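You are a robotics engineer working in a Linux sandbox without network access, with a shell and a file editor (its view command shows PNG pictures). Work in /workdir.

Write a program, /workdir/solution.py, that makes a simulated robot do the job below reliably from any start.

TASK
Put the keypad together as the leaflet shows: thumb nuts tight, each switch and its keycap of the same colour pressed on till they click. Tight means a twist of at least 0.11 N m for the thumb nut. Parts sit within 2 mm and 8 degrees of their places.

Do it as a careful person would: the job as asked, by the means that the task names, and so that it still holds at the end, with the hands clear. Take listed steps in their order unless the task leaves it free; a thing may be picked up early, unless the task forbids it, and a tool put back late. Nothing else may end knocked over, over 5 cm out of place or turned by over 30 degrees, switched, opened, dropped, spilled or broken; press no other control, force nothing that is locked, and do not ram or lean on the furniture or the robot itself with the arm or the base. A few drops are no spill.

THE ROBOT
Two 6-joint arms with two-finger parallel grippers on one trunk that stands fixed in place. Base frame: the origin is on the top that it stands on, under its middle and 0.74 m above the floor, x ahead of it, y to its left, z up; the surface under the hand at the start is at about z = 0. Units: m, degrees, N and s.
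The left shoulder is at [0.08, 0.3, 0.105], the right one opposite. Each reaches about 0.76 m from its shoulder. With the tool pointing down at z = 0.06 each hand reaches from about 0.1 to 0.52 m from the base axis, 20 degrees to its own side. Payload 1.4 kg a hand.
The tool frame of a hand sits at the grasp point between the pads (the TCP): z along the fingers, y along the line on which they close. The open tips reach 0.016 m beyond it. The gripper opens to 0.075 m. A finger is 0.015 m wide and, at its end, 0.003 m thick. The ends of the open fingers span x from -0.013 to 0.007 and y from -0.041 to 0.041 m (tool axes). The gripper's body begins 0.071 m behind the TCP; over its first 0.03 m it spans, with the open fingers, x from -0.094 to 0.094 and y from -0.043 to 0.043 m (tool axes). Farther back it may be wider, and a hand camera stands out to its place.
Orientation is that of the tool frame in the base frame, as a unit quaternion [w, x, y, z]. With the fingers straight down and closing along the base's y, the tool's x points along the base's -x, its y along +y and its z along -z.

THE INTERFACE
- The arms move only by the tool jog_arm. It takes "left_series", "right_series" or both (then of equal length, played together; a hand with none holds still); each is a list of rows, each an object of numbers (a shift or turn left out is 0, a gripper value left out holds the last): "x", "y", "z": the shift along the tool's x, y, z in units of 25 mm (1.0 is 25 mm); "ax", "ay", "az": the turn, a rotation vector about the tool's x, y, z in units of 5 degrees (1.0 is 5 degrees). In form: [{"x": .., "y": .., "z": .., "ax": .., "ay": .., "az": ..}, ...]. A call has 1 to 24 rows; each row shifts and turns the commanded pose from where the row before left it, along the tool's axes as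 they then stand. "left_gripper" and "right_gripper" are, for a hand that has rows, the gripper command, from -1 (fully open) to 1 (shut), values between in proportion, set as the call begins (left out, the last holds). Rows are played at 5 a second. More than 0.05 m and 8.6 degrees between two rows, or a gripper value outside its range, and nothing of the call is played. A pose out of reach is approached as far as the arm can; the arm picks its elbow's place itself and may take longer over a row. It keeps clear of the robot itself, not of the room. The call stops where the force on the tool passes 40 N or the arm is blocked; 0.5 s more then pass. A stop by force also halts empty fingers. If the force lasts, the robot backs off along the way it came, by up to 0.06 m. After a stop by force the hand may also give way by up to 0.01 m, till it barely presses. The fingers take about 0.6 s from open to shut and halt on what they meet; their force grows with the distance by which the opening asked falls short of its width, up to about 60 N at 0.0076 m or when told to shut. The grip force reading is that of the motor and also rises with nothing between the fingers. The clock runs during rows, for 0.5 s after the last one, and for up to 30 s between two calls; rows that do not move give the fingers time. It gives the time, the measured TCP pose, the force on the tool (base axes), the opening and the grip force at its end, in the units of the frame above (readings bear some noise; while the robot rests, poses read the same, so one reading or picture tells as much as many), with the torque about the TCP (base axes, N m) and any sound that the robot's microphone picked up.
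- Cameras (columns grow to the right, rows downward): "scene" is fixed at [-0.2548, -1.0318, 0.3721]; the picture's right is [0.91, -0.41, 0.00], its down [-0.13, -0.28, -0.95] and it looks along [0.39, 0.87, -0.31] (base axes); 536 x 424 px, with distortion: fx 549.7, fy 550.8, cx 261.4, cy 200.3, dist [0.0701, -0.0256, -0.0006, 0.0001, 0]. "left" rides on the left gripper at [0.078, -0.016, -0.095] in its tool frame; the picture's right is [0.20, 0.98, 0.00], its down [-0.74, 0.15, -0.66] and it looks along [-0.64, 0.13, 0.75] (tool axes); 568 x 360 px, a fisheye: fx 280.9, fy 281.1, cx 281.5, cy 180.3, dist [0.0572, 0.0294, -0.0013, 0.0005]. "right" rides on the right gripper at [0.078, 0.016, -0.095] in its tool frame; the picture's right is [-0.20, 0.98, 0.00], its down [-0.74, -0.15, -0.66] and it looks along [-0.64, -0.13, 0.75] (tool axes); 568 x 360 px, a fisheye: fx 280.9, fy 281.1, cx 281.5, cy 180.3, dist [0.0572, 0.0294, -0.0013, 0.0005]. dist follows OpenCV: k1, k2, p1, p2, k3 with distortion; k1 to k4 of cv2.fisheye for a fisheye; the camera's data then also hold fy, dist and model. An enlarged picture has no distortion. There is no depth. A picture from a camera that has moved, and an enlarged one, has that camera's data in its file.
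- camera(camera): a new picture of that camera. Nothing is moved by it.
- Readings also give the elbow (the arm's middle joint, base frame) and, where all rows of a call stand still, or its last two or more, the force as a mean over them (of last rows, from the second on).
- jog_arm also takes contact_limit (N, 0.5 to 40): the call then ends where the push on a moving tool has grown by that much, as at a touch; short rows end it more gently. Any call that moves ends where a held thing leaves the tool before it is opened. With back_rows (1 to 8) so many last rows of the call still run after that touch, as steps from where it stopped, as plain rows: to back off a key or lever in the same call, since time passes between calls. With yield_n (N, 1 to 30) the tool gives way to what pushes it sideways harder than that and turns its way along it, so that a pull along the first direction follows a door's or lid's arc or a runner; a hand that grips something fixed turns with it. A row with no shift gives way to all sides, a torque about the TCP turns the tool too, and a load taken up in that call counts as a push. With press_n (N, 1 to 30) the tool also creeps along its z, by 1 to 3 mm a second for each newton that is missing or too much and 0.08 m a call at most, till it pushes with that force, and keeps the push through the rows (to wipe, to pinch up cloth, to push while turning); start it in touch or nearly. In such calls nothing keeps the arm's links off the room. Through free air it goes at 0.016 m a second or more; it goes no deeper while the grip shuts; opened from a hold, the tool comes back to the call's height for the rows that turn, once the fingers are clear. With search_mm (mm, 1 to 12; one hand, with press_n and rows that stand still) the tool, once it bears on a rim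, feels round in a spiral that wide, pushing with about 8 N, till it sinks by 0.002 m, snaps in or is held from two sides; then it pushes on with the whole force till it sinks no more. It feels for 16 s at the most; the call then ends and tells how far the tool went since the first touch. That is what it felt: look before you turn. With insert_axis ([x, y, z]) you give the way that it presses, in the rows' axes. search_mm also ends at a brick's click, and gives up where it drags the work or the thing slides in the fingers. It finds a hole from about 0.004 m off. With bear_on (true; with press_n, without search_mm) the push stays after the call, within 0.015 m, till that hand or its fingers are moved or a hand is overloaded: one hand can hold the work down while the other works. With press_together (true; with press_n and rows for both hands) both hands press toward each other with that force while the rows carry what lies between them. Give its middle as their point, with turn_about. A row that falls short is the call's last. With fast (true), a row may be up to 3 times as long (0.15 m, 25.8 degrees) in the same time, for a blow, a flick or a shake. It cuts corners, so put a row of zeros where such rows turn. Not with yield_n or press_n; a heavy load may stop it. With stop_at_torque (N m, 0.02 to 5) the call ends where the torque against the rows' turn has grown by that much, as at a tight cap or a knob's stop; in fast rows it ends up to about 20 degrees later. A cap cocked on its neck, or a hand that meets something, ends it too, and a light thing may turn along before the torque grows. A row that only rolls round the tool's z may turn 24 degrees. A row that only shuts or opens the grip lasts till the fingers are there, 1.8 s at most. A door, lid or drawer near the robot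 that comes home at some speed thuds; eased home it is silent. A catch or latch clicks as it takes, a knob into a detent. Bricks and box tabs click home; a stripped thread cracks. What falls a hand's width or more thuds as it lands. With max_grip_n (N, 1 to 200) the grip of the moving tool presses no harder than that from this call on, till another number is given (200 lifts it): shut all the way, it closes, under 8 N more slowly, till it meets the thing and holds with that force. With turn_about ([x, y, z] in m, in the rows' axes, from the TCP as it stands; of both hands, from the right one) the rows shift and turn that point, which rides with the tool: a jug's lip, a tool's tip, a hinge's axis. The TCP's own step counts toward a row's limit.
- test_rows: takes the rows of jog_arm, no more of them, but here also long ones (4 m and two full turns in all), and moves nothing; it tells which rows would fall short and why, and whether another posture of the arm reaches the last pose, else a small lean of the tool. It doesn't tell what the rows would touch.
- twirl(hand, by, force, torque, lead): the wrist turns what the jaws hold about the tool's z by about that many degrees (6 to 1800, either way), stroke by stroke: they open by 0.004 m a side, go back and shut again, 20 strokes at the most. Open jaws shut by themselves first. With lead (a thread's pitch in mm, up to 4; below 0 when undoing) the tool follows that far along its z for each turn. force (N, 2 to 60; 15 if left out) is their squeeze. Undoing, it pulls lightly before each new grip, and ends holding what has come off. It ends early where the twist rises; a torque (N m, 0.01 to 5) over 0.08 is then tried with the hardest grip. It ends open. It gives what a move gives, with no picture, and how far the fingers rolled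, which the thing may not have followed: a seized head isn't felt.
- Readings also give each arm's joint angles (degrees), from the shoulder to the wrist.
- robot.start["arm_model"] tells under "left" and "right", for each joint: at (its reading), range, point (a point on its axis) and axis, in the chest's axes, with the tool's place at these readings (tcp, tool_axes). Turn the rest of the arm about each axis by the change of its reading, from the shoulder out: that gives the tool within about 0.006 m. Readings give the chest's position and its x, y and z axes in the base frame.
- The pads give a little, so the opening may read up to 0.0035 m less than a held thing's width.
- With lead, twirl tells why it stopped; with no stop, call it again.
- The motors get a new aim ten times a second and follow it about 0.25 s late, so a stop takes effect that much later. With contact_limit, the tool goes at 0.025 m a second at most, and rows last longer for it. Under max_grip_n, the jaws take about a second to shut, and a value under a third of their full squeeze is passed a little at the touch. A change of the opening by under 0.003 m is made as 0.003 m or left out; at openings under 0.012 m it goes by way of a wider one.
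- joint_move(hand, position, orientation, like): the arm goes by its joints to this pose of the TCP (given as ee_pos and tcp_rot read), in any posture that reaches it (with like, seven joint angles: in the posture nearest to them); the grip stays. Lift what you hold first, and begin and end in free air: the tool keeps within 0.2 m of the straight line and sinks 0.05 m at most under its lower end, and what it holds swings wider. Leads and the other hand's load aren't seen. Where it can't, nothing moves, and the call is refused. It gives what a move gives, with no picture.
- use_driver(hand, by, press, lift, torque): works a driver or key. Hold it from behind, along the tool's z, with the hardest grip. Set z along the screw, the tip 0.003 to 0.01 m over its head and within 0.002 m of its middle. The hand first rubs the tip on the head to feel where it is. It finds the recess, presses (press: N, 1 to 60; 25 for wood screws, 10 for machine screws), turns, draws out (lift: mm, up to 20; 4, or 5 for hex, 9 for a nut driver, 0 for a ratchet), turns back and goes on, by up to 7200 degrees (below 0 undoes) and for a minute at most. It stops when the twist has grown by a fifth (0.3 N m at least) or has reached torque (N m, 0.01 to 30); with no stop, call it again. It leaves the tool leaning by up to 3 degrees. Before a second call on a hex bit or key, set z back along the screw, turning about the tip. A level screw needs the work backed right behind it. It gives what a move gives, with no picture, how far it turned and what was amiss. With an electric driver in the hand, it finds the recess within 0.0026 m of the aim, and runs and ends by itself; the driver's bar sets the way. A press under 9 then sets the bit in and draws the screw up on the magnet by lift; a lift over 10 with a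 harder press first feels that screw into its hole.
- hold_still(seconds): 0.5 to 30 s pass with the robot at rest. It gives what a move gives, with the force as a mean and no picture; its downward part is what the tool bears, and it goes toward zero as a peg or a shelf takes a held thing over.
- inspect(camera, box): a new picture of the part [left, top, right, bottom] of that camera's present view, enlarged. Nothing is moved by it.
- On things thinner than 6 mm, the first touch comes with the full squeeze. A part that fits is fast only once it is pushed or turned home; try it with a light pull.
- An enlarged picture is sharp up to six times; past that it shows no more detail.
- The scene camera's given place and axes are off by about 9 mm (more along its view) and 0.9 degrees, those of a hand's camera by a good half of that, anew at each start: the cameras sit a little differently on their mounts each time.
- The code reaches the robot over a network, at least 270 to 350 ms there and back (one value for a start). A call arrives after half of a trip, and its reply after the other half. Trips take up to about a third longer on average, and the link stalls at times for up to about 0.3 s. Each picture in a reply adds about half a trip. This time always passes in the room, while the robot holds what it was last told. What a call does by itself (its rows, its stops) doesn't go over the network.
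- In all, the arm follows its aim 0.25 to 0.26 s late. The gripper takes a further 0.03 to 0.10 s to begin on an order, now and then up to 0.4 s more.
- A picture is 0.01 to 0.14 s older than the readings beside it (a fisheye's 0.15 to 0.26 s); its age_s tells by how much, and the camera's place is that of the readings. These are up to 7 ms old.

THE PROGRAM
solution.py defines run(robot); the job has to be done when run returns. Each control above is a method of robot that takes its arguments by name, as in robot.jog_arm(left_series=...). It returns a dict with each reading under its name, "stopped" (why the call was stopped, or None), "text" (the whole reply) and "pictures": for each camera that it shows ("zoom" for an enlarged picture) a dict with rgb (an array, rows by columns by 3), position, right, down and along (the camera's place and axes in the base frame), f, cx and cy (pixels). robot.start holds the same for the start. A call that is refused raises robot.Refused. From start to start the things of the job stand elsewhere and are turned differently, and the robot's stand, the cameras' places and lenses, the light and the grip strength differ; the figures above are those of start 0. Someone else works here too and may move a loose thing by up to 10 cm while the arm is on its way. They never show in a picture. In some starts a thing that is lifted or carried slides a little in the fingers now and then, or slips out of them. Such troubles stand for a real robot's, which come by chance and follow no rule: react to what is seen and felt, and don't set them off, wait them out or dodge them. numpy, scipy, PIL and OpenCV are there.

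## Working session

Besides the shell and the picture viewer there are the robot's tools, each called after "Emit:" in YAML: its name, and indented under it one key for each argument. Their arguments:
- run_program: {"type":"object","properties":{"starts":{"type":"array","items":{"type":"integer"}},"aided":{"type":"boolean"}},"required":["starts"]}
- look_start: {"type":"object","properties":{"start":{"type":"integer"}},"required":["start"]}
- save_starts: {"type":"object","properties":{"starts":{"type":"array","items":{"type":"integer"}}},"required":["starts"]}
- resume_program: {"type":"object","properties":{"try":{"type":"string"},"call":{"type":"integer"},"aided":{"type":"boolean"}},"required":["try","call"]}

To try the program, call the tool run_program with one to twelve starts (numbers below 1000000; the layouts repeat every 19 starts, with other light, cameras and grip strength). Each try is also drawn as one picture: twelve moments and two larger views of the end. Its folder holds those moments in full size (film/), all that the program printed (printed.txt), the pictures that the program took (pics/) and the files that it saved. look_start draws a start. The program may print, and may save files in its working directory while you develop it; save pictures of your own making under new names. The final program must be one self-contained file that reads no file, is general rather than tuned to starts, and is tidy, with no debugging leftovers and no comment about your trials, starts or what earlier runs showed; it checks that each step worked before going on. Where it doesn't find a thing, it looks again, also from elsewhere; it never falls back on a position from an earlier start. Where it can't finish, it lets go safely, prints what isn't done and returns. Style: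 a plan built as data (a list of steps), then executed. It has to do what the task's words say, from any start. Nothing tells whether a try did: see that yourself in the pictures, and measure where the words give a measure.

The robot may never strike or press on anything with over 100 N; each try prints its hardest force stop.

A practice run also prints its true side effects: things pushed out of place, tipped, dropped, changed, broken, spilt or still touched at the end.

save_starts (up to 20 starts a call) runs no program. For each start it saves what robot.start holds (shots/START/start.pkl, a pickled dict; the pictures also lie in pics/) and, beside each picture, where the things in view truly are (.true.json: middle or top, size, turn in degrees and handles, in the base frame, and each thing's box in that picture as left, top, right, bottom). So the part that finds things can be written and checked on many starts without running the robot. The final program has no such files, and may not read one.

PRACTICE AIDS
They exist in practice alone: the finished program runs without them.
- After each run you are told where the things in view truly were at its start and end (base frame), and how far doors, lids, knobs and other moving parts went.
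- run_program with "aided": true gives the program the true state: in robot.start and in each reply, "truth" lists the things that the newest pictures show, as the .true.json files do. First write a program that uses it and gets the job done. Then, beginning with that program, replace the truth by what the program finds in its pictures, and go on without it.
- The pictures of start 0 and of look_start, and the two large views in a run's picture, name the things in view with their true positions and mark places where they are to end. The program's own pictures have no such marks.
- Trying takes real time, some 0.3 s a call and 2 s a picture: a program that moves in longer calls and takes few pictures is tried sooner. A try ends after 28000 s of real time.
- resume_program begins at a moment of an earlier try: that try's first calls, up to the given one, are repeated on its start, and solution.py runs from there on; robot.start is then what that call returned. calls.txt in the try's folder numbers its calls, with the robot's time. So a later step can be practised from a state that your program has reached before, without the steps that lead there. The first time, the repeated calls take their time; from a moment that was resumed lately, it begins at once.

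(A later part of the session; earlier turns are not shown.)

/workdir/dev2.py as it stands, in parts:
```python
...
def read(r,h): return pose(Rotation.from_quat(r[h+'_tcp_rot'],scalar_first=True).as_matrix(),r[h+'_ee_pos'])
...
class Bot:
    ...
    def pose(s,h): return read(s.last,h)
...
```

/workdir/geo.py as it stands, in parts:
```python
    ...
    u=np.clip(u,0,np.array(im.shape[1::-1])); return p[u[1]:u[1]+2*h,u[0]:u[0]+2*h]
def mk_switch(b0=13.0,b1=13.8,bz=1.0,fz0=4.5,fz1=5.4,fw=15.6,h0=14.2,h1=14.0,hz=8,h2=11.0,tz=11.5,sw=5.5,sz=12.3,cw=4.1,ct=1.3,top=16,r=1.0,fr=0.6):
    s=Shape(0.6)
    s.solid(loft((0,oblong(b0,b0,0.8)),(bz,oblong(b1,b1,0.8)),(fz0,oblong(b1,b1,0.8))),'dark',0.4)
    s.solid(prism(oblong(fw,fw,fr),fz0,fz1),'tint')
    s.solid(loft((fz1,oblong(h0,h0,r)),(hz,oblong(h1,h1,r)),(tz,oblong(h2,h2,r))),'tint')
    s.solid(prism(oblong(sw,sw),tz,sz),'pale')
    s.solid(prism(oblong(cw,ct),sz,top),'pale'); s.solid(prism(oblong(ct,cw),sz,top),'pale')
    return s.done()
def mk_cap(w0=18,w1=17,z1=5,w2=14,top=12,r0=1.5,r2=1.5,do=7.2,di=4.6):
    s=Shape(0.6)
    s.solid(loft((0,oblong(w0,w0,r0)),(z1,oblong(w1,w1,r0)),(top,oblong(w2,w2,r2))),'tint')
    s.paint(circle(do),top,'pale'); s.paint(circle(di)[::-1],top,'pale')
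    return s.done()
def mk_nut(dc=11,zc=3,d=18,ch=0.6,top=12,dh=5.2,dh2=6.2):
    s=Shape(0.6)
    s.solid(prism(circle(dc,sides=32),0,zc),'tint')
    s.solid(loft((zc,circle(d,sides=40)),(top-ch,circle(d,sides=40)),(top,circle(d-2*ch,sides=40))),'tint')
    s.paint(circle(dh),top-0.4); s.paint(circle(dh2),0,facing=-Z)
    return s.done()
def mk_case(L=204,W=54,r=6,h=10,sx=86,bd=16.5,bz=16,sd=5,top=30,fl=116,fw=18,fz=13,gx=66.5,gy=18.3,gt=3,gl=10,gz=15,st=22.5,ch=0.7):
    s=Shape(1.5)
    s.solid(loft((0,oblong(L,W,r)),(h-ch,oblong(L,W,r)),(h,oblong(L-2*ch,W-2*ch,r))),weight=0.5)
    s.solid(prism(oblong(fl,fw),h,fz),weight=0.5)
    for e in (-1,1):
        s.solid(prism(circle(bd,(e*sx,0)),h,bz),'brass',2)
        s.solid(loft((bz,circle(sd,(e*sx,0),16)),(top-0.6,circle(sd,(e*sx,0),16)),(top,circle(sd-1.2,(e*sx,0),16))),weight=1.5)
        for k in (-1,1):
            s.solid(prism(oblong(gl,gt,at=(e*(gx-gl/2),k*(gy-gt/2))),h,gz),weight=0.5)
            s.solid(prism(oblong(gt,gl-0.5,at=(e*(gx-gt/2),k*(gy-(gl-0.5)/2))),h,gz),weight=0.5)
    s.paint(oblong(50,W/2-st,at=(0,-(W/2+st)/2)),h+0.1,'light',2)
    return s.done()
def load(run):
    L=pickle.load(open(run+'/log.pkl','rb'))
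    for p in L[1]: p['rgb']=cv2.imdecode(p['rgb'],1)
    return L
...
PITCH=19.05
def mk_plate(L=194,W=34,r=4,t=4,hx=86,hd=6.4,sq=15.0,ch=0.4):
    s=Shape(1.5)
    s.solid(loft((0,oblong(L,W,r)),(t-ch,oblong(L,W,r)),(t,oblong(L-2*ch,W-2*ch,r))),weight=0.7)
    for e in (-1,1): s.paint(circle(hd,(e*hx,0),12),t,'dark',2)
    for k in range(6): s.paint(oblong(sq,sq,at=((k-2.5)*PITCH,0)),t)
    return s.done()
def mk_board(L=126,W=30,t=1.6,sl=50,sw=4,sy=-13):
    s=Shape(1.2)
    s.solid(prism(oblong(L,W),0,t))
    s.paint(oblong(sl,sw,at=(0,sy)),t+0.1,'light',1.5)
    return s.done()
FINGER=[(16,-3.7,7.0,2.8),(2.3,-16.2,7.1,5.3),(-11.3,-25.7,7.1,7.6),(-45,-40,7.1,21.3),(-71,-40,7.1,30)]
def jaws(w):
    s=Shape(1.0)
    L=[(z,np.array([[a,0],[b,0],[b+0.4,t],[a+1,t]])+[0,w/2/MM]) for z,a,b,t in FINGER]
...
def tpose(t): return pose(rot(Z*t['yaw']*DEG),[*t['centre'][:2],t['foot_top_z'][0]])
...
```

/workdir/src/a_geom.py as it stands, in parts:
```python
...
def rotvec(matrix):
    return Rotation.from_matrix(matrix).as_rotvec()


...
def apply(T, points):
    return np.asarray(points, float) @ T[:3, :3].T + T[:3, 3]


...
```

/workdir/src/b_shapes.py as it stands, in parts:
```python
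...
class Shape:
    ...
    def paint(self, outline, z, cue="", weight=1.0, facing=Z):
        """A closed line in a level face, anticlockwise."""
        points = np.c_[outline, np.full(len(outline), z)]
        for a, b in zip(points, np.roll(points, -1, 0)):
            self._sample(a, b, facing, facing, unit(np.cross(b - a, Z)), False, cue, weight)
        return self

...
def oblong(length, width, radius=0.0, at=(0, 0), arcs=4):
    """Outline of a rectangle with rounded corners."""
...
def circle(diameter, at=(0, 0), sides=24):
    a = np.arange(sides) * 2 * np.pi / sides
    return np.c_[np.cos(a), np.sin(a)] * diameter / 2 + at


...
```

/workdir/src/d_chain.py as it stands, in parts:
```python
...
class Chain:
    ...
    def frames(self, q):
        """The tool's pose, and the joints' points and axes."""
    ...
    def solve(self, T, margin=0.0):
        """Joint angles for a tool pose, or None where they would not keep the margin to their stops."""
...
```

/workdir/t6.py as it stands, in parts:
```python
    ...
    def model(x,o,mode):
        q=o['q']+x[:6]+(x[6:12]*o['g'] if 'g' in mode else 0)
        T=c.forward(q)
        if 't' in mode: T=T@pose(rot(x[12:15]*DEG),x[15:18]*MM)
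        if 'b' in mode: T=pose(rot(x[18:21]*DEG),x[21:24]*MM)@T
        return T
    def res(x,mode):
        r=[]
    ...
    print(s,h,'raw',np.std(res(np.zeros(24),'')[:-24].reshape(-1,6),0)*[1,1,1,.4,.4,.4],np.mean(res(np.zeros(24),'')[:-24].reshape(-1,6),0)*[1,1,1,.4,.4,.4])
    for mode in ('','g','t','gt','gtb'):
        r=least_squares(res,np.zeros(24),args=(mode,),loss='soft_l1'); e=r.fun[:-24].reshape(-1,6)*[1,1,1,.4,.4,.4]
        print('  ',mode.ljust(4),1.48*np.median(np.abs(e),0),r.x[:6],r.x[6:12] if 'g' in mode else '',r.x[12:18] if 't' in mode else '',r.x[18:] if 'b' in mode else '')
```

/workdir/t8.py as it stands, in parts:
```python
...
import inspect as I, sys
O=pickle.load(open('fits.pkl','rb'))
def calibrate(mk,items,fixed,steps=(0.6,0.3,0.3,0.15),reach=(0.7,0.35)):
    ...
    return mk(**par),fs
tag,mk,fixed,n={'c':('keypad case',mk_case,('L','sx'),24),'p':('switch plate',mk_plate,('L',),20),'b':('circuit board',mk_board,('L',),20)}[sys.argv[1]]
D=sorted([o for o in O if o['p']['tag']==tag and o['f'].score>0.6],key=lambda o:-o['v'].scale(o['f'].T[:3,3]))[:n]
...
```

View /workdir/v/b_top.png

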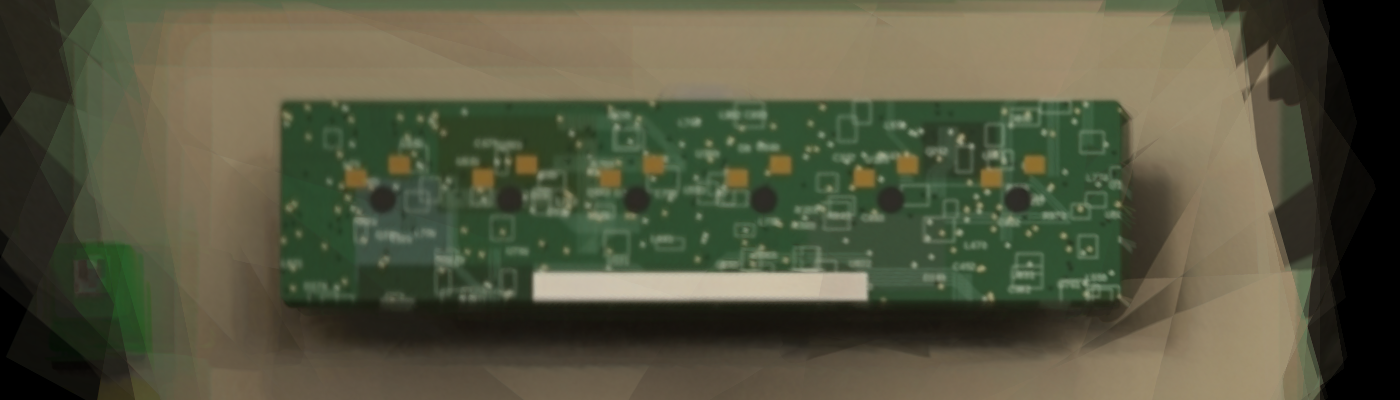

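View /workdir/v/c.png

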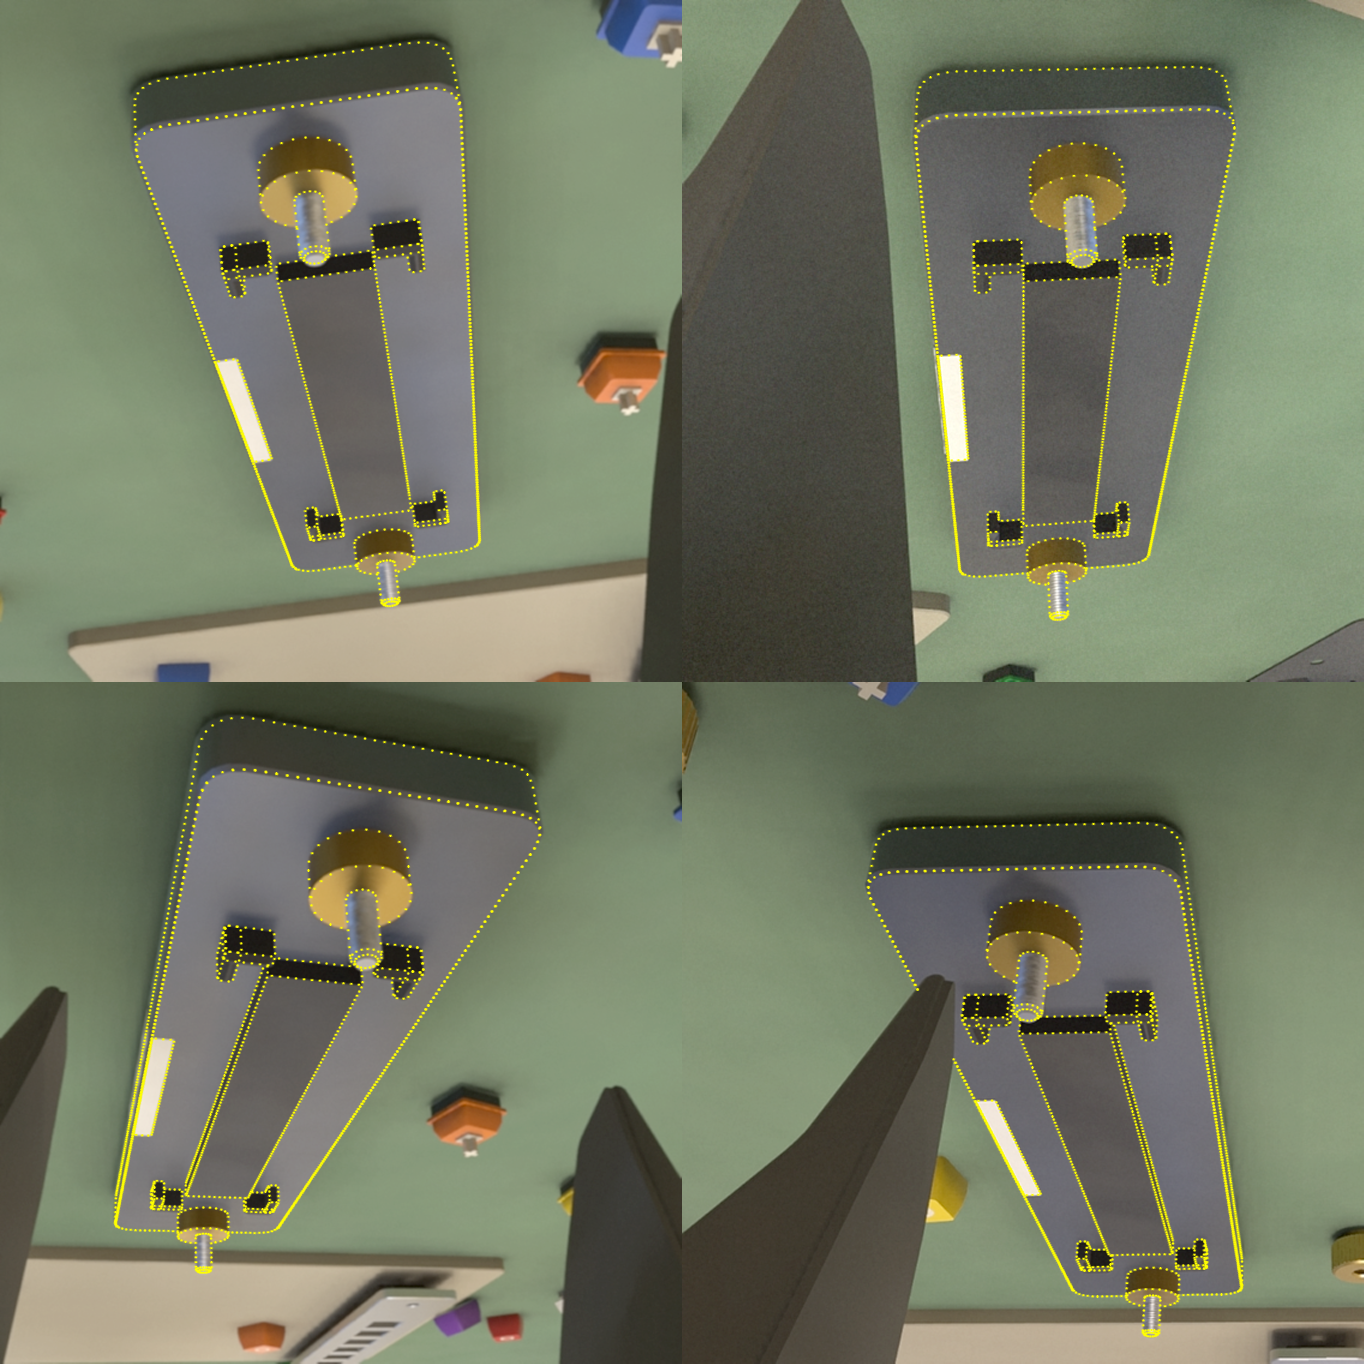

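```bash
cd /workdir; python3 - <<'E'
import re
s=open('geo.py').read()
s=s.replace("def mk_case(L=204,W=54,r=6,h=10,sx=86,bd=16.5,bz=16,sd=5,top=30,fl=116,fw=18,fz=13,gx=66.5,gy=18.3,gt=3,gl=10,gz=15,st=22.5,ch=0.7):","def mk_case(L=203.6,W=53.4,r=6,h=9.5,sx=86,bd=16,bz=16.15,sd=4.9,top=27.6,fl=116,fw=18,fz=13.3,gx=66.05,gy=18.0,gt=2.7,gl=9.1,gz=14.7,st=21.9,ch=0.0):")
s=s.replace("def mk_plate(L=194,W=34,r=4,t=4,hx=86,hd=6.4,sq=15.0,ch=0.4):","def mk_plate(L=194,W=34,r=4.2,t=4,hx=86,hd=5.8,sq=14.4,ch=0.0):")
s=s.replace("""    s.paint(oblong(sl,sw,at=(0,sy)),t+0.1,'light',1.5)
""","""    s.paint(oblong(sl,sw,at=(0,sy)),t+0.1,'light',1.5)
    for k in range(6):
        x=(k-2.5)*PITCH; s.paint(circle(4,(x,0),8),t,'dark',0.7)
        for at in ((x-3.8,3.3),(x+2.5,5.4)): s.paint(oblong(3,2.6,at=at),t,'light',0.7)
""").replace("sl=50,sw=4,sy=-13","sl=50.2,sw=4.2,sy=-12.95")
s=s.replace("def mk_switch(b0=13.0,b1=13.8,bz=1.0,fz0=4.5,fz1=5.4,fw=15.6,h0=14.2,h1=14.0,hz=8,h2=11.0,tz=11.5,sw=5.5,sz=12.3,cw=4.1,ct=1.3,top=16,r=1.0,fr=0.6)","def mk_switch(b0=12.8,b1=14.1,bz=1.15,fz0=4.5,fz1=5.7,fw=15.6,h0=14.1,h1=13.5,hz=8,h2=11.3,tz=11.1,sw=5.35,sz=12.2,cw=4.1,ct=1.3,top=16.15,r=.85,fr=0.4)")
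s=s.replace("def mk_cap(w0=18,w1=17,z1=5,w2=14,top=12,r0=1.5,r2=1.5,do=7.2,di=4.6)","def mk_cap(w0=18,w1=17.75,z1=4.85,w2=14.15,top=11.7,r0=1.3,r2=1.4,do=7.35,di=4.6)")
s=s.replace("s.paint(circle(dh),top-0.4); s.paint(circle(dh2),0,facing=-Z)","s.paint(circle(dh2),top); s.paint(circle(dh),0,facing=-Z)").replace("dh=5.2,dh2=6.2","dh=5.6,dh2=5.8")
open('geo.py','w').write(s)
E
python3 -u t5.py >/dev/null
python3 - <<'E'
s=open('/workdir/t6.py').read()
s=s.replace("for mode in ('','g','t','gt','gtb'):","for mode in ('g','gp','gtp','gb','gtb'):").replace("        return T\n    def res","        if 'p' in mode: T=pose(None,x[21:24]*MM)@T\n        return T\n    def res").replace("if 'b' in mode else ''","if 'b' in mode or 'p' in mode else ''")
open('/workdir/t6.py','w').write(s)
E
python3 -u t6.py
```

```text
2 left raw [2.85 2.48 1.7  0.41 1.07 0.2 ] [-1.19  1.62  1.08 -0.3   1.71 -0.23]
   g    [1.6  1.78 1.76 0.89 0.87 0.28] [ 0.55 -0.98 -0.59 -1.25  0.7   0.75] [0.   0.07 0.25 1.09 2.   5.21]  
   gp   [1.45 1.3  1.87 0.71 0.91 0.25] [-0.14 -2.19 -0.44 -1.05  0.77  0.14] [0.   0.16 0.3  1.11 2.27 2.68]  [-0.    0.    0.   -0.7  -5.1  -1.18]
   gtp  [0.59 0.66 1.63 0.38 0.5  0.23] [ 0.17 -0.49 -1.27 -1.44  0.76  0.26] [ 0.    0.04  0.44 -0.   -0.94  5.13] [-0.2  -0.64 -0.2  -3.16 -0.06 -4.27] [-0.    0.   -0.   -3.08 -1.27 -1.99]
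   gb   [1.36 1.16 0.82 0.43 0.31 0.15] [-0.62  1.8   0.61 -0.9   0.11  0.31] [-0.    0.08 -0.04  1.27  3.51  0.34]  [-0.98 -2.99 -0.69 -0.23 -2.59 -1.11]
   gtb  [0.73 0.41 0.7  0.25 0.23 0.15] [ 0.21  1.72 -0.81 -1.48  0.2   0.1 ] [-0.    0.03  0.27  0.65  1.55  0.89] [ 0.06 -0.08 -0.32 -2.93  0.28 -0.16] [-0.47 -2.32  0.04 -0.16 -0.54  0.18]
2 right raw [2.84 3.61 3.74 0.83 0.98 0.22] [-1.41 11.09  9.7   2.34 -1.13 -0.96]
   g    [0.92 2.94 1.27 0.34 0.8  0.37] [-1.39  2.25 -3.81  1.92  0.12 -2.32] [-0.   -0.06  0.48  0.68  1.4   2.  ]  
   gp   [0.77 1.03 1.32 0.38 0.82 0.2 ] [-0.56 -1.55 -0.46  2.11  0.01 -1.6 ] [-0.    0.11  0.29  0.9   2.42 -0.48]  [-0.    0.   -0.   11.72  4.8  -3.66]
   gtp  [0.9  0.79 1.59 0.3  0.59 0.18] [-0.32 -0.82 -1.26  2.56  0.37 -0.99] [0.   0.08 0.35 0.56 0.11 3.25] [-0.06 -0.84 -0.43 -0.23 -0.74 -3.71] [-0.    0.   -0.   11.3   4.54 -7.14]
   gb   [0.66 0.87 0.58 0.3  0.58 0.18] [-3.33  0.75  0.66  2.3  -0.64 -1.44] [0.   0.09 0.01 0.92 2.93 1.88]  [ 0.86 -2.21  2.89  1.11  0.93 -3.82]
   gtb  [0.66 0.86 0.78 0.31 0.29 0.16] [-3.04  0.49  0.33  2.57 -0.49 -1.03] [-0.    0.08  0.03  0.82  1.58  3.73] [-0.12 -0.58 -0.34  0.11 -0.9  -0.93] [ 0.31 -1.74  2.69  1.16  0.51 -6.15]
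10 left raw [4.26 3.61 2.92 0.56 1.08 0.41] [-4.91 -8.41  3.85 -3.24  0.76  0.47]
   g    [2.39 2.63 0.89 0.44 1.02 0.34] [-0.    2.34 -2.98  1.28  2.66 -0.46] [-0.   -0.11  0.31  0.86  1.21  6.66]  
   gp   [1.81 0.63 0.94 0.6  1.   0.23] [-0.18 -3.32  2.39  1.18  2.66 -0.62] [ 0.    0.23 -0.04  1.37  2.78  2.01]  [  0.    -0.    -0.    10.65 -11.89  -2.28]
   gtp  [0.56 0.81 0.86 0.32 0.52 0.19] [ 0.1  -1.67  0.78  1.8   2.56 -0.28] [-0.    0.11  0.07  0.28 -0.95  3.84] [-0.16 -0.76  0.05 -2.62  0.31 -5.36] [-0.   -0.    0.    8.69 -8.01 -8.54]
   gb   [1.44 0.92 0.48 0.44 0.33 0.18] [-2.65  0.58  1.68  1.45  2.06 -0.35] [-0.    0.13 -0.11  1.4   3.59  0.71]  [-0.88 -2.67 -2.78 -0.24 -5.96 -3.11]
   gtb  [0.4  0.54 0.57 0.28 0.32 0.13] [-1.9   0.01  0.7   1.68  2.1  -0.39] [0.   0.08 0.02 0.81 1.06 1.75] [ 0.07 -0.36 -0.06 -2.5   0.58 -1.03] [-0.1  -1.66 -2.05 -0.08 -4.4  -6.54]
10 right raw [6.57 5.1  5.67 1.13 1.1  0.24] [  0.65 -18.55 -10.65  -4.49   4.09   2.15]
   g    [1.18 1.91 1.16 0.89 1.   0.41] [ 2.37 -7.52  4.85 -7.61  0.21  4.36] [ 0.    0.35  0.15  0.44  3.31 -5.78]  
   gp   [1.22 0.9  0.94 0.29 0.56 0.19] [ 0.34 -1.94 -0.75 -5.75  0.13  2.63] [-0.    0.09  0.21  0.32  2.11  1.71]  [  0.    -0.     0.   -21.39  -3.89  -3.57]
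   gtp  [0.89 0.76 0.98 0.19 0.41 0.2 ] [ 0.61 -0.91 -1.76 -5.65  0.27  1.65] [0.   0.06 0.31 0.36 0.99 3.43] [-0.07 -0.54  1.22 -0.44  0.55  0.6 ] [ -0.     0.     0.   -21.62  -6.35  -1.25]
   gb   [1.1  0.47 0.35 0.18 0.35 0.16] [ 3.66 -0.45  0.32 -5.65 -0.44  2.72] [ 0.    0.08 -0.03  0.46  2.31  2.54]  [ 0.47 -1.43 -3.32 -1.01 -1.41 -3.52]
   gtb  [0.8  0.5  0.44 0.18 0.26 0.13] [ 4.08 -0.52 -0.31 -5.58 -0.37  1.6 ] [0.   0.05 0.03 0.58 1.31 3.13] [-0.07 -0.4   1.28 -0.48  0.41  1.56] [-0.13 -0.96 -3.56 -0.83 -4.07 -3.08]
13 left raw [5.73 7.72 3.67 1.13 1.33 1.62] [ 0.69 14.83 -5.    0.09  4.62  3.84]
   g    [2.06 2.41 1.02 0.86 1.13 0.83] [ 2.33 -3.95  4.05 -4.13  1.8  -2.72] [ 0.    0.22 -0.28  1.16  4.01  0.79]  
   gp   [2.25 1.74 1.09 0.52 0.83 0.18] [-0.23 -2.77  1.46 -2.99  1.93 -4.79] [-0.    0.17 -0.15  0.72  2.47  2.41]  [  0.    -0.     0.   -14.33 -10.69  -4.1 ]
   gtp  [0.87 0.61 1.24 0.36 0.39 0.19] [-0.15 -1.41  0.12 -3.3   2.   -2.78] [-0.    0.09  0.06  0.14 -0.31  3.62] [-0.11 -0.5   1.93 -3.22  1.08 -3.53] [ -0.     0.    -0.   -16.91  -7.98  -4.69]
   gb   [2.54 1.4  0.76 0.32 0.31 0.18] [ 1.61  0.67 -0.42 -2.83  1.34 -4.58] [0.   0.11 0.05 0.62 3.55 2.14]  [ -0.91  -2.56   1.68  -2.05 -10.59  -3.62]
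   gtb  [0.9  0.67 0.7  0.22 0.24 0.16] [ 2.36 -0.08 -0.4  -3.42  1.48 -2.77] [-0.    0.07  0.12  0.44  0.97  2.72] [-0.04 -0.36  1.83 -2.93  1.2  -0.97] [-0.06 -1.35  2.46 -2.06 -8.68 -3.97]
13 right raw [4.01 3.97 5.65 0.8  1.35 0.46] [  5.35 -19.48  -7.93  -3.91   2.61  -3.36]
   g    [1.14 1.79 1.3  0.55 0.82 0.48] [ 0.97 -4.75  2.73 -5.38 -1.85 -2.65] [ 0.    0.22  0.18  0.58  2.33 -7.46]  
   gp   [1.   1.02 1.3  0.33 0.56 0.18] [-0.49 -1.51 -0.55 -4.29 -1.89 -3.82] [-0.    0.08  0.22  0.51  1.52 -2.72]  [ -0.    -0.    -0.   -14.28   0.17  -1.92]
   gtp  [0.73 0.84 1.56 0.39 0.37 0.18] [-0.26 -0.82 -1.04 -3.8  -1.73 -1.84] [-0.    0.06  0.19  0.55  0.71  0.41] [-0.14 -0.51 -1.77 -0.14 -0.08 -0.82] [ -0.     0.     0.   -13.46  -1.83  -2.99]
   gb   [0.96 0.82 0.59 0.14 0.27 0.2 ] [ 1.56  0.11  0.54 -4.25 -2.58 -3.74] [-0.    0.05 -0.03  0.56  1.59 -1.27]  [ 0.14 -1.52 -2.1  -0.74  0.83 -3.31]
   gtb  [0.67 0.59 0.51 0.13 0.23 0.17] [ 1.75 -0.12  0.06 -3.83 -2.36 -1.89] [-0.    0.05 -0.02  0.64  1.04  0.41] [-0.22 -0.32 -1.69 -0.29 -0.26 -0.09] [-0.17 -1.16 -2.11 -0.49 -0.91 -5.05]
16 left raw [4.91 2.74 2.5  0.81 0.87 0.33] [-0.62 -2.11  0.74  0.25  0.21 -3.67]
   g    [1.46 1.62 1.42 0.53 1.23 0.23] [-0.48 -1.51  0.74 -0.58 -0.66  3.3 ] [-0.    0.12  0.05  1.05  2.07 -4.94]  
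   gp   [1.16 1.05 1.64 0.72 1.27 0.24] [-0.42  0.27 -0.02 -2.19 -0.71  3.34] [ 0.    0.03  0.28  0.84  1.36 -4.16]  [ 0.   -0.    0.   -2.74  3.03  7.89]
   gtp  [0.62 0.96 1.49 0.41 0.64 0.26] [-0.28  0.39 -1.44 -0.74 -0.65  2.75] [-0.    0.04  0.29  0.42  0.19  1.29] [-0.15 -0.72 -0.75  0.59 -2.61 -1.75] [ 0.    0.    0.   -2.33  4.71  0.23]
   gb   [1.13 1.24 0.91 0.44 0.74 0.21] [-0.11  1.99  0.48 -2.17 -1.33  3.52] [ 0.   -0.01  0.13  0.75  1.83 -2.7 ]  [ 0.06 -1.9   0.11  0.86  5.2   4.17]
   gtb  [0.86 0.66 0.93 0.48 0.44 0.22] [-0.05  1.49 -0.31 -0.74 -1.17  2.59] [-0.    0.01  0.05  0.78  1.32  1.05] [ 0.12 -0.5  -0.93  0.74 -2.15 -0.23] [ 0.28 -1.47  0.16  1.11  5.75 -1.83]
16 right raw [3.07 3.99 5.69 0.72 0.48 0.38] [ -0.74 -11.04  -1.86  -1.22   4.3   -0.58]
   g    [1.41 1.93 1.29 0.57 0.75 0.59] [ 2.24 -3.47 -0.3  -4.49  2.09  1.09] [ 0.    0.16  0.55  0.33  2.92 -5.82]  
   gp   [1.5  1.16 1.23 0.4  0.46 0.15] [ 0.62 -1.28 -0.73 -3.38  2.02 -0.2 ] [ 0.    0.05  0.18  0.68  2.15 -5.5 ]  [ -0.    -0.     0.   -13.41   2.12  -4.21]
   gtp  [0.56 0.68 0.85 0.27 0.3  0.13] [ 0.71 -0.89 -1.08 -2.75  2.16  0.22] [ 0.    0.04  0.15  0.3   0.06 -1.26] [ 0.18 -0.48 -0.35 -2.19  0.75 -3.06] [  0.     0.    -0.   -12.99   0.68  -8.03]
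   gb   [1.23 0.97 0.54 0.19 0.27 0.16] [ 2.31  1.38 -0.59 -3.4   1.63 -0.  ] [ 0.    0.04  0.1   0.67  3.12 -1.95]  [ 1.32 -2.04 -1.58 -1.44  4.16  0.23]
   gtb  [0.71 0.53 0.35 0.14 0.16 0.12] [ 2.59  0.71 -0.83 -2.92  1.72  0.22] [-0.    0.04  0.07  0.56  1.33  0.72] [ 0.11 -0.4  -0.23 -1.81  0.57 -0.17] [ 0.61 -1.4  -1.85 -1.05  1.82 -3.36]
```

```bash
cd /workdir; cat > t9.py <<'E'
from geo import *
np.set_printoptions(precision=2,suppress=True,linewidth=220)
O=pickle.load(open('fits.pkl','rb'))
for o in O: o['v']=None
def basis(c,q):
    T,P,A=c.frames(q); p=T[:3,3]; R=T[:3,:3]
    J=np.vstack([np.cross(A,p-P).T,A.T])*DEG
    lever=(np.cross(apply(T,[-0.03,0,-0.09])-P,-Z)*A).sum(1)*10
    I=np.eye(3); O3=np.zeros((3,3))
    return np.hstack([J,(J*lever)[:,1:],np.vstack([np.cross(I,p-c.foot).T,I])*DEG,np.vstack([I,O3])*MM,np.vstack([O3,R])*DEG,np.vstack([R,O3])*MM,np.vstack([O3,I])*DEG])
N=26; names='j1 j2 j3 j4 j5 j6 f2 f3 f4 f5 f6 brx bry brz bx by bz trx try trz tx ty tz wx wy wz'.split()
sets=[]
for s in (2,10,13,16):
  for h in ('left','right'):
    D=[o for o in O if o['s']==s and o['h']==h and o['f'].score>0.65 and o['p']['tag']=='keypad case']; c=D[0]['chain']; A=[];b=[]
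    for o in D:
        R=o['R']; B=basis(c,c.solve(R,-5)); T=o['true']; C=tpose(o['p']['thing']); lev=C[:3,3]-T[:3,3]
        e=np.r_[T[:3,3]-R[:3,3],rotvec(T[:3,:3]@R[:3,:3].T)]
        M=np.eye(6); M[:3,3:]=np.cross(np.eye(3),lev).T; M=np.diag(1/np.r_[[0.0007]*3,[0.25*DEG]*3])@M
        A.append(M@B); b.append(M@e)
    sets.append((np.vstack(A),np.concatenate(b),h))
mu=np.zeros(N); sd=np.array([3]*6+[1]*5+[2]*3+[8]*3+[2]*3+[4]*3+[2]*3,float)
for it in range(60):
    X_=[];V=[];E=[]
    for A,b,h in sets:
        w=np.ones(len(b))
        for _ in range(3):
            Hh=A.T@(A*w[:,None])+np.diag(1/sd**2); x=np.linalg.solve(Hh,A.T@(w*b)+mu/sd**2); r=A@x-b; w=1/(1+(r/2.5)**2)
        X_.append(x); V.append(np.diag(np.linalg.inv(Hh))); E.append(1.48*np.median(np.abs(r.reshape(-1,6)),0)*[.7,.7,.7,.25,.25,.25])
    X_=np.array(X_); sym=[names.index(k) for k in 'j1 j5 j6 brx brz by trx trz ty wx wz'.split()]
    mu=X_.mean(0); mu[sym]=0; sd=np.sqrt(((X_-mu)**2).mean(0)+np.mean(V,0))
for n,m,s,x in zip(names,mu,sd,X_.T): print(n.ljust(4),round(m,2),round(s,2),x)
print(np.array(E))
E
python3 -u t9.py
```

```text
j1   0.0 0.25 [ 0.07 -0.17  0.07  0.25 -0.02 -0.14 -0.1   0.33]
j2   0.19 0.19 [0.27 0.34 0.15 0.02 0.07 0.07 0.45 0.19]
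j3   0.29 0.22 [0.37 0.46 0.55 0.13 0.21 0.23 0.19 0.15]
j4   -1.43 2.74 [-0.46  2.7   2.04 -5.59 -3.03 -3.84 -0.25 -3.05]
j5   0.0 1.46 [ 0.29 -0.57  2.14 -0.46  1.67 -2.23 -1.14  1.66]
j6   0.0 2.6 [ 0.25 -1.46 -0.51  2.57 -4.25 -3.15  3.91  0.19]
f2   0.15 0.01 [0.15 0.16 0.15 0.15 0.15 0.15 0.15 0.15]
f3   -0.08 0.05 [-0.05 -0.06 -0.04 -0.13 -0.11 -0.1  -0.08 -0.1 ]
f4   0.71 0.03 [0.72 0.72 0.72 0.7  0.71 0.71 0.71 0.71]
f5   0.83 0.03 [0.83 0.84 0.83 0.83 0.83 0.83 0.84 0.84]
f6   1.26 0.2 [1.28 1.29 1.27 1.27 1.27 1.25 1.25 1.24]
brx  0.0 0.25 [ 0.22  0.04 -0.07  0.22  0.16  0.05  0.39  0.29]
bry  -1.49 0.11 [-1.61 -1.46 -1.55 -1.41 -1.54 -1.47 -1.46 -1.42]
brz  0.0 0.25 [-0.07 -0.17 -0.07  0.25  0.02 -0.14  0.1   0.33]
bx   -3.9 11.27 [ -0.3   14.21   9.77 -19.23 -15.   -11.04   1.26 -10.9 ]
by   0.0 4.48 [-0.59  1.89 -6.31 -6.56 -5.93 -2.68  5.4   0.28]
bz   -3.82 1.37 [-3.42 -5.39 -5.47 -2.74 -3.13 -3.54 -2.36 -4.53]
trx  0.0 0.09 [ 0.04 -0.06  0.04 -0.04 -0.03 -0.17  0.08  0.07]
try  -0.42 0.07 [-0.36 -0.51 -0.4  -0.42 -0.38 -0.37 -0.47 -0.42]
trz  0.0 0.53 [-0.14  0.12 -0.16  0.2   0.29 -0.45  0.35 -0.23]
tx   -1.37 1.26 [-2.73 -0.2  -2.54 -0.64 -3.05 -0.25  0.36 -1.94]
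ty   0.0 0.72 [ 0.3  -0.43  0.43 -0.22 -0.26  0.77 -1.23  0.57]
tz   -0.95 0.13 [-0.98 -0.96 -0.94 -0.91 -0.94 -0.93 -0.99 -0.95]
wx   0.0 0.16 [-0.24 -0.05 -0.03  0.04 -0.25 -0.03 -0.02  0.06]
wy   0.11 0.11 [0.09 0.02 0.   0.17 0.2  0.14 0.19 0.09]
wz   0.0 0.03 [ 0. -0. -0. -0. -0.  0. -0. -0.]
[[0.71 0.48 0.54 0.19 0.2  0.19]
 [0.74 0.84 0.59 0.23 0.34 0.11]
 [0.42 0.7  0.57 0.28 0.31 0.15]
 [0.83 0.66 0.33 0.19 0.36 0.12]
 [0.91 0.6  0.49 0.24 0.24 0.15]
 [0.58 0.59 0.55 0.17 0.25 0.15]
 [0.83 0.61 0.9  0.41 0.44 0.22]
 [0.74 0.51 0.36 0.1  0.15 0.14]]
```

```bash
cd /workdir; cat >> t9.py <<'E'
c=O[0]['chain']; ch={o['h']:o['chain'] for o in O}
for x,(A,b,h) in zip(X_,sets):
    e=basis(ch[h],np.array([0,26,75,80,90,0.]))@x; print(h,e[:3]*1e3,e[3:]/DEG)
E
python3 t9.py | tail -8; python3 - <<'E'
from geo import *
log,pics,truth,start,mount=load('runs/009_start2')
print({k:v for k,v in pics[3].items() if k not in('rgb','T','cmd','thing')})
for n,k,r in log[:4]: print(n,[x for x in r if x!='text']); print(r['text'][:900]); 
print(mount)
print({k:v for k,v in pickle.load(open('shots/0/start.pkl','rb'))['pictures']['left'].items() if k!='rgb'})
E
```

```text
left [ 0.77 -0.85  1.11] [ 0.23 -1.39  0.25]
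right [-0.4  -0.16  0.33] [0.63 1.83 0.98]
left [-0.49  0.06  0.73] [ 1.99  1.13 -0.53]
right [ 3.21 -0.95 -0.82] [ 0.71 -6.97 -2.28]
left [-1.56  1.85  0.98] [ 1.53 -4.3  -4.53]
right [ 2.97  0.38 -0.63] [ 2.49 -5.04  3.29]
left [-0.24 -1.76  1.44] [-0.79 -1.13  3.77]
right [ 1.96 -0.52 -1.63] [-1.38 -4.28  0.72]
{'position': array([ 0.2202, -0.3114,  0.2338]), 'right': array([3.668e-01, 9.303e-01, 8.000e-04]), 'down': array([ 0.7024, -0.2775,  0.6554]), 'along': array([ 0.6099, -0.2399, -0.7552]), 'f': 1314.7, 'cx': -96.5, 'cy': 413.9, 'age_s': 0.219, 'tag': 'fing', 'hand': 'right', 'q': [-9.8, 2.4, 0.0, 99.0, 78.7, 90.0, 0.1], 'width': 0.07}
jog_arm ['stopped', 't', 'left_ee_pos', 'left_tcp_rot', 'left_ft_force', 'left_torque', 'left_grip_width', 'left_gripper_force', 'left_joint angles', 'left_elbow', 'right_ee_pos', 'right_tcp_rot', 'right_ft_force', 'right_torque', 'right_grip_width', 'right_gripper_force', 'right_joint angles', 'right_elbow', "left joints allow a turn about the tool's z of", 'chest position', 'chest axes', 'truth']
t: 1.3
left_ee_pos: [0.2977, 0.3415, 0.1402]
left_tcp_rot: [0.0, -0.087, 0.996, 0.0]
left_ft_force: [3.3, -0.6, 2.0]
left_torque: [0.01, 0.0, 0.03]
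left_grip_width: 0.075
left_gripper_force: 0.1
left_joint angles: [-9.9, 2.9, 0.0, 98.2, 78.9, 90.0, 0.1]
left_elbow: [0.093, 0.306, 0.3689]
right_ee_pos: [0.3984, -0.2966, 0.1196]
right_tcp_rot: [-0.014, -0.001, 1.0, 0.002]
right_ft_force: [0.1, 0.0, 0.4]
right_torque: [0.01, -0.01, 0.0]
right_grip_width: 0.075
right_gripper_force: 0.2
right_joint angles: [0.4, 26.3, 0.0, 73.5, 81.7, 89.8, 0.4]
right_elbow: [0.197, -0.2991, 0.342]
left joints allow a turn about the tool's z of: [120.0, -120.0]
chest position: [-0.0001, 0.0, 0.1052]
chest axes: [[1.0, 0.0, 0.0], [0.0, 1.0, 0.0], [0.0, 0.0, 1.0]]
jog_arm ['stopped', 't', 'left_ee_pos', 'left_tcp_rot', 'left_ft_force', 'left_mean force', 'left_torque', 'left_grip_width', 'left_gripper_force', 'left_joint angles', 'left_elbow', 'right_ee_pos', 'right_tcp_rot', 'right_ft_force', 'right_mean force', 'right_torque', 'right_grip_width', 'right_gripper_force', 'right_joint angles', 'right_elbow', "left joints allow a turn about the tool's z of", 'chest position', 'chest axes', 'truth']
t: 2.6
left_ee_pos: [0.2973, 0.3409, 0.1398]
left_tcp_rot: [-0.001, -0.087, 0.996, 0.001]
left_ft_force: [2.1, -0.8, 1.2]
left_mean force: [1.85, 0.2, 0.94]
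left_torque: [-0.02, 0.03, 0.01]
left_grip_width: 0.07
left_gripper_force: 0.0
left_joint angles: [-9.8, 2.9, 0.0, 98.3, 78.9, 90.1, 0.2]
left_elbow: [0.093, 0.306, 0.3689]
right_ee_pos: [0.3984, -0.2966, 0.1196]
right_tcp_rot: [-0.014, 0.0, 1.0, 0.002]
right_ft_force: [-0.6, -0.6, -0.1]
right_mean force: [0.11, 0.08, 0.11]
right_torque: [-0.01, 0.04, -0.01]
right_grip_width: 0.075
right_gripper_force: 0.1
right_joint angles: [0.4, 26.3, 0.0, 73.5, 81.7, 89.8, 0.4]
right_elbow: [0.197, -0.2991, 0.342]
left joints allow a turn about the tool's z of: [120.0, -120.0]
chest position: [-0.0001, 0.0, 0.1052]
chest axes: [[1.0, 0.0, 0.0], [0.0, 1.0, 0.0], [0.0, 0.0, 1.0]]
inspect ['stopped', '4.65 times; it has an f, cx and cy of its own', 'truth']
4.65 times; it has an f, cx and cy of its own
inspect ['stopped', '4.77 times; it has an f, cx and cy of its own', 'truth']
4.77 times; it has an f, cx and cy of its own
{'left': array([[ 2.03561941e-01, -7.38147892e-01, -6.43195325e-01,
         7.61176730e-02],
       [ 9.79062056e-01,  1.53363554e-01,  1.33854811e-01,
        -1.55862788e-02],
       [-1.61925069e-04, -6.56975882e-01,  7.53911576e-01,
        -9.56394154e-02],
       [ 0.00000000e+00,  0.00000000e+00,  0.00000000e+00,
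         1.00000000e+00]]), 'right': array([[-2.02034142e-01, -7.37688220e-01, -6.44203614e-01,
         7.88987163e-02],
       [ 9.79378478e-01, -1.52209955e-01, -1.32853027e-01,
         1.59855309e-02],
       [-5.00897266e-05, -6.57760002e-01,  7.53227573e-01,
        -9.52654469e-02],
       [ 0.00000000e+00,  0.00000000e+00,  0.00000000e+00,
         1.00000000e+00]])}
{'position': array([0.3217, 0.2803, 0.211 ]), 'right': array([-0.2033,  0.9791,  0.002 ]), 'down': array([0.7518, 0.1548, 0.641 ]), 'along': array([ 0.6273,  0.1318, -0.7675]), 'f': 280.9, 'cx': 281.5, 'cy': 180.3, 'fy': 281.1, 'dist': array([ 0.0572,  0.0294, -0.0013,  0.0005]), 'model': 'fisheye', 'age_s': 0.216}
```

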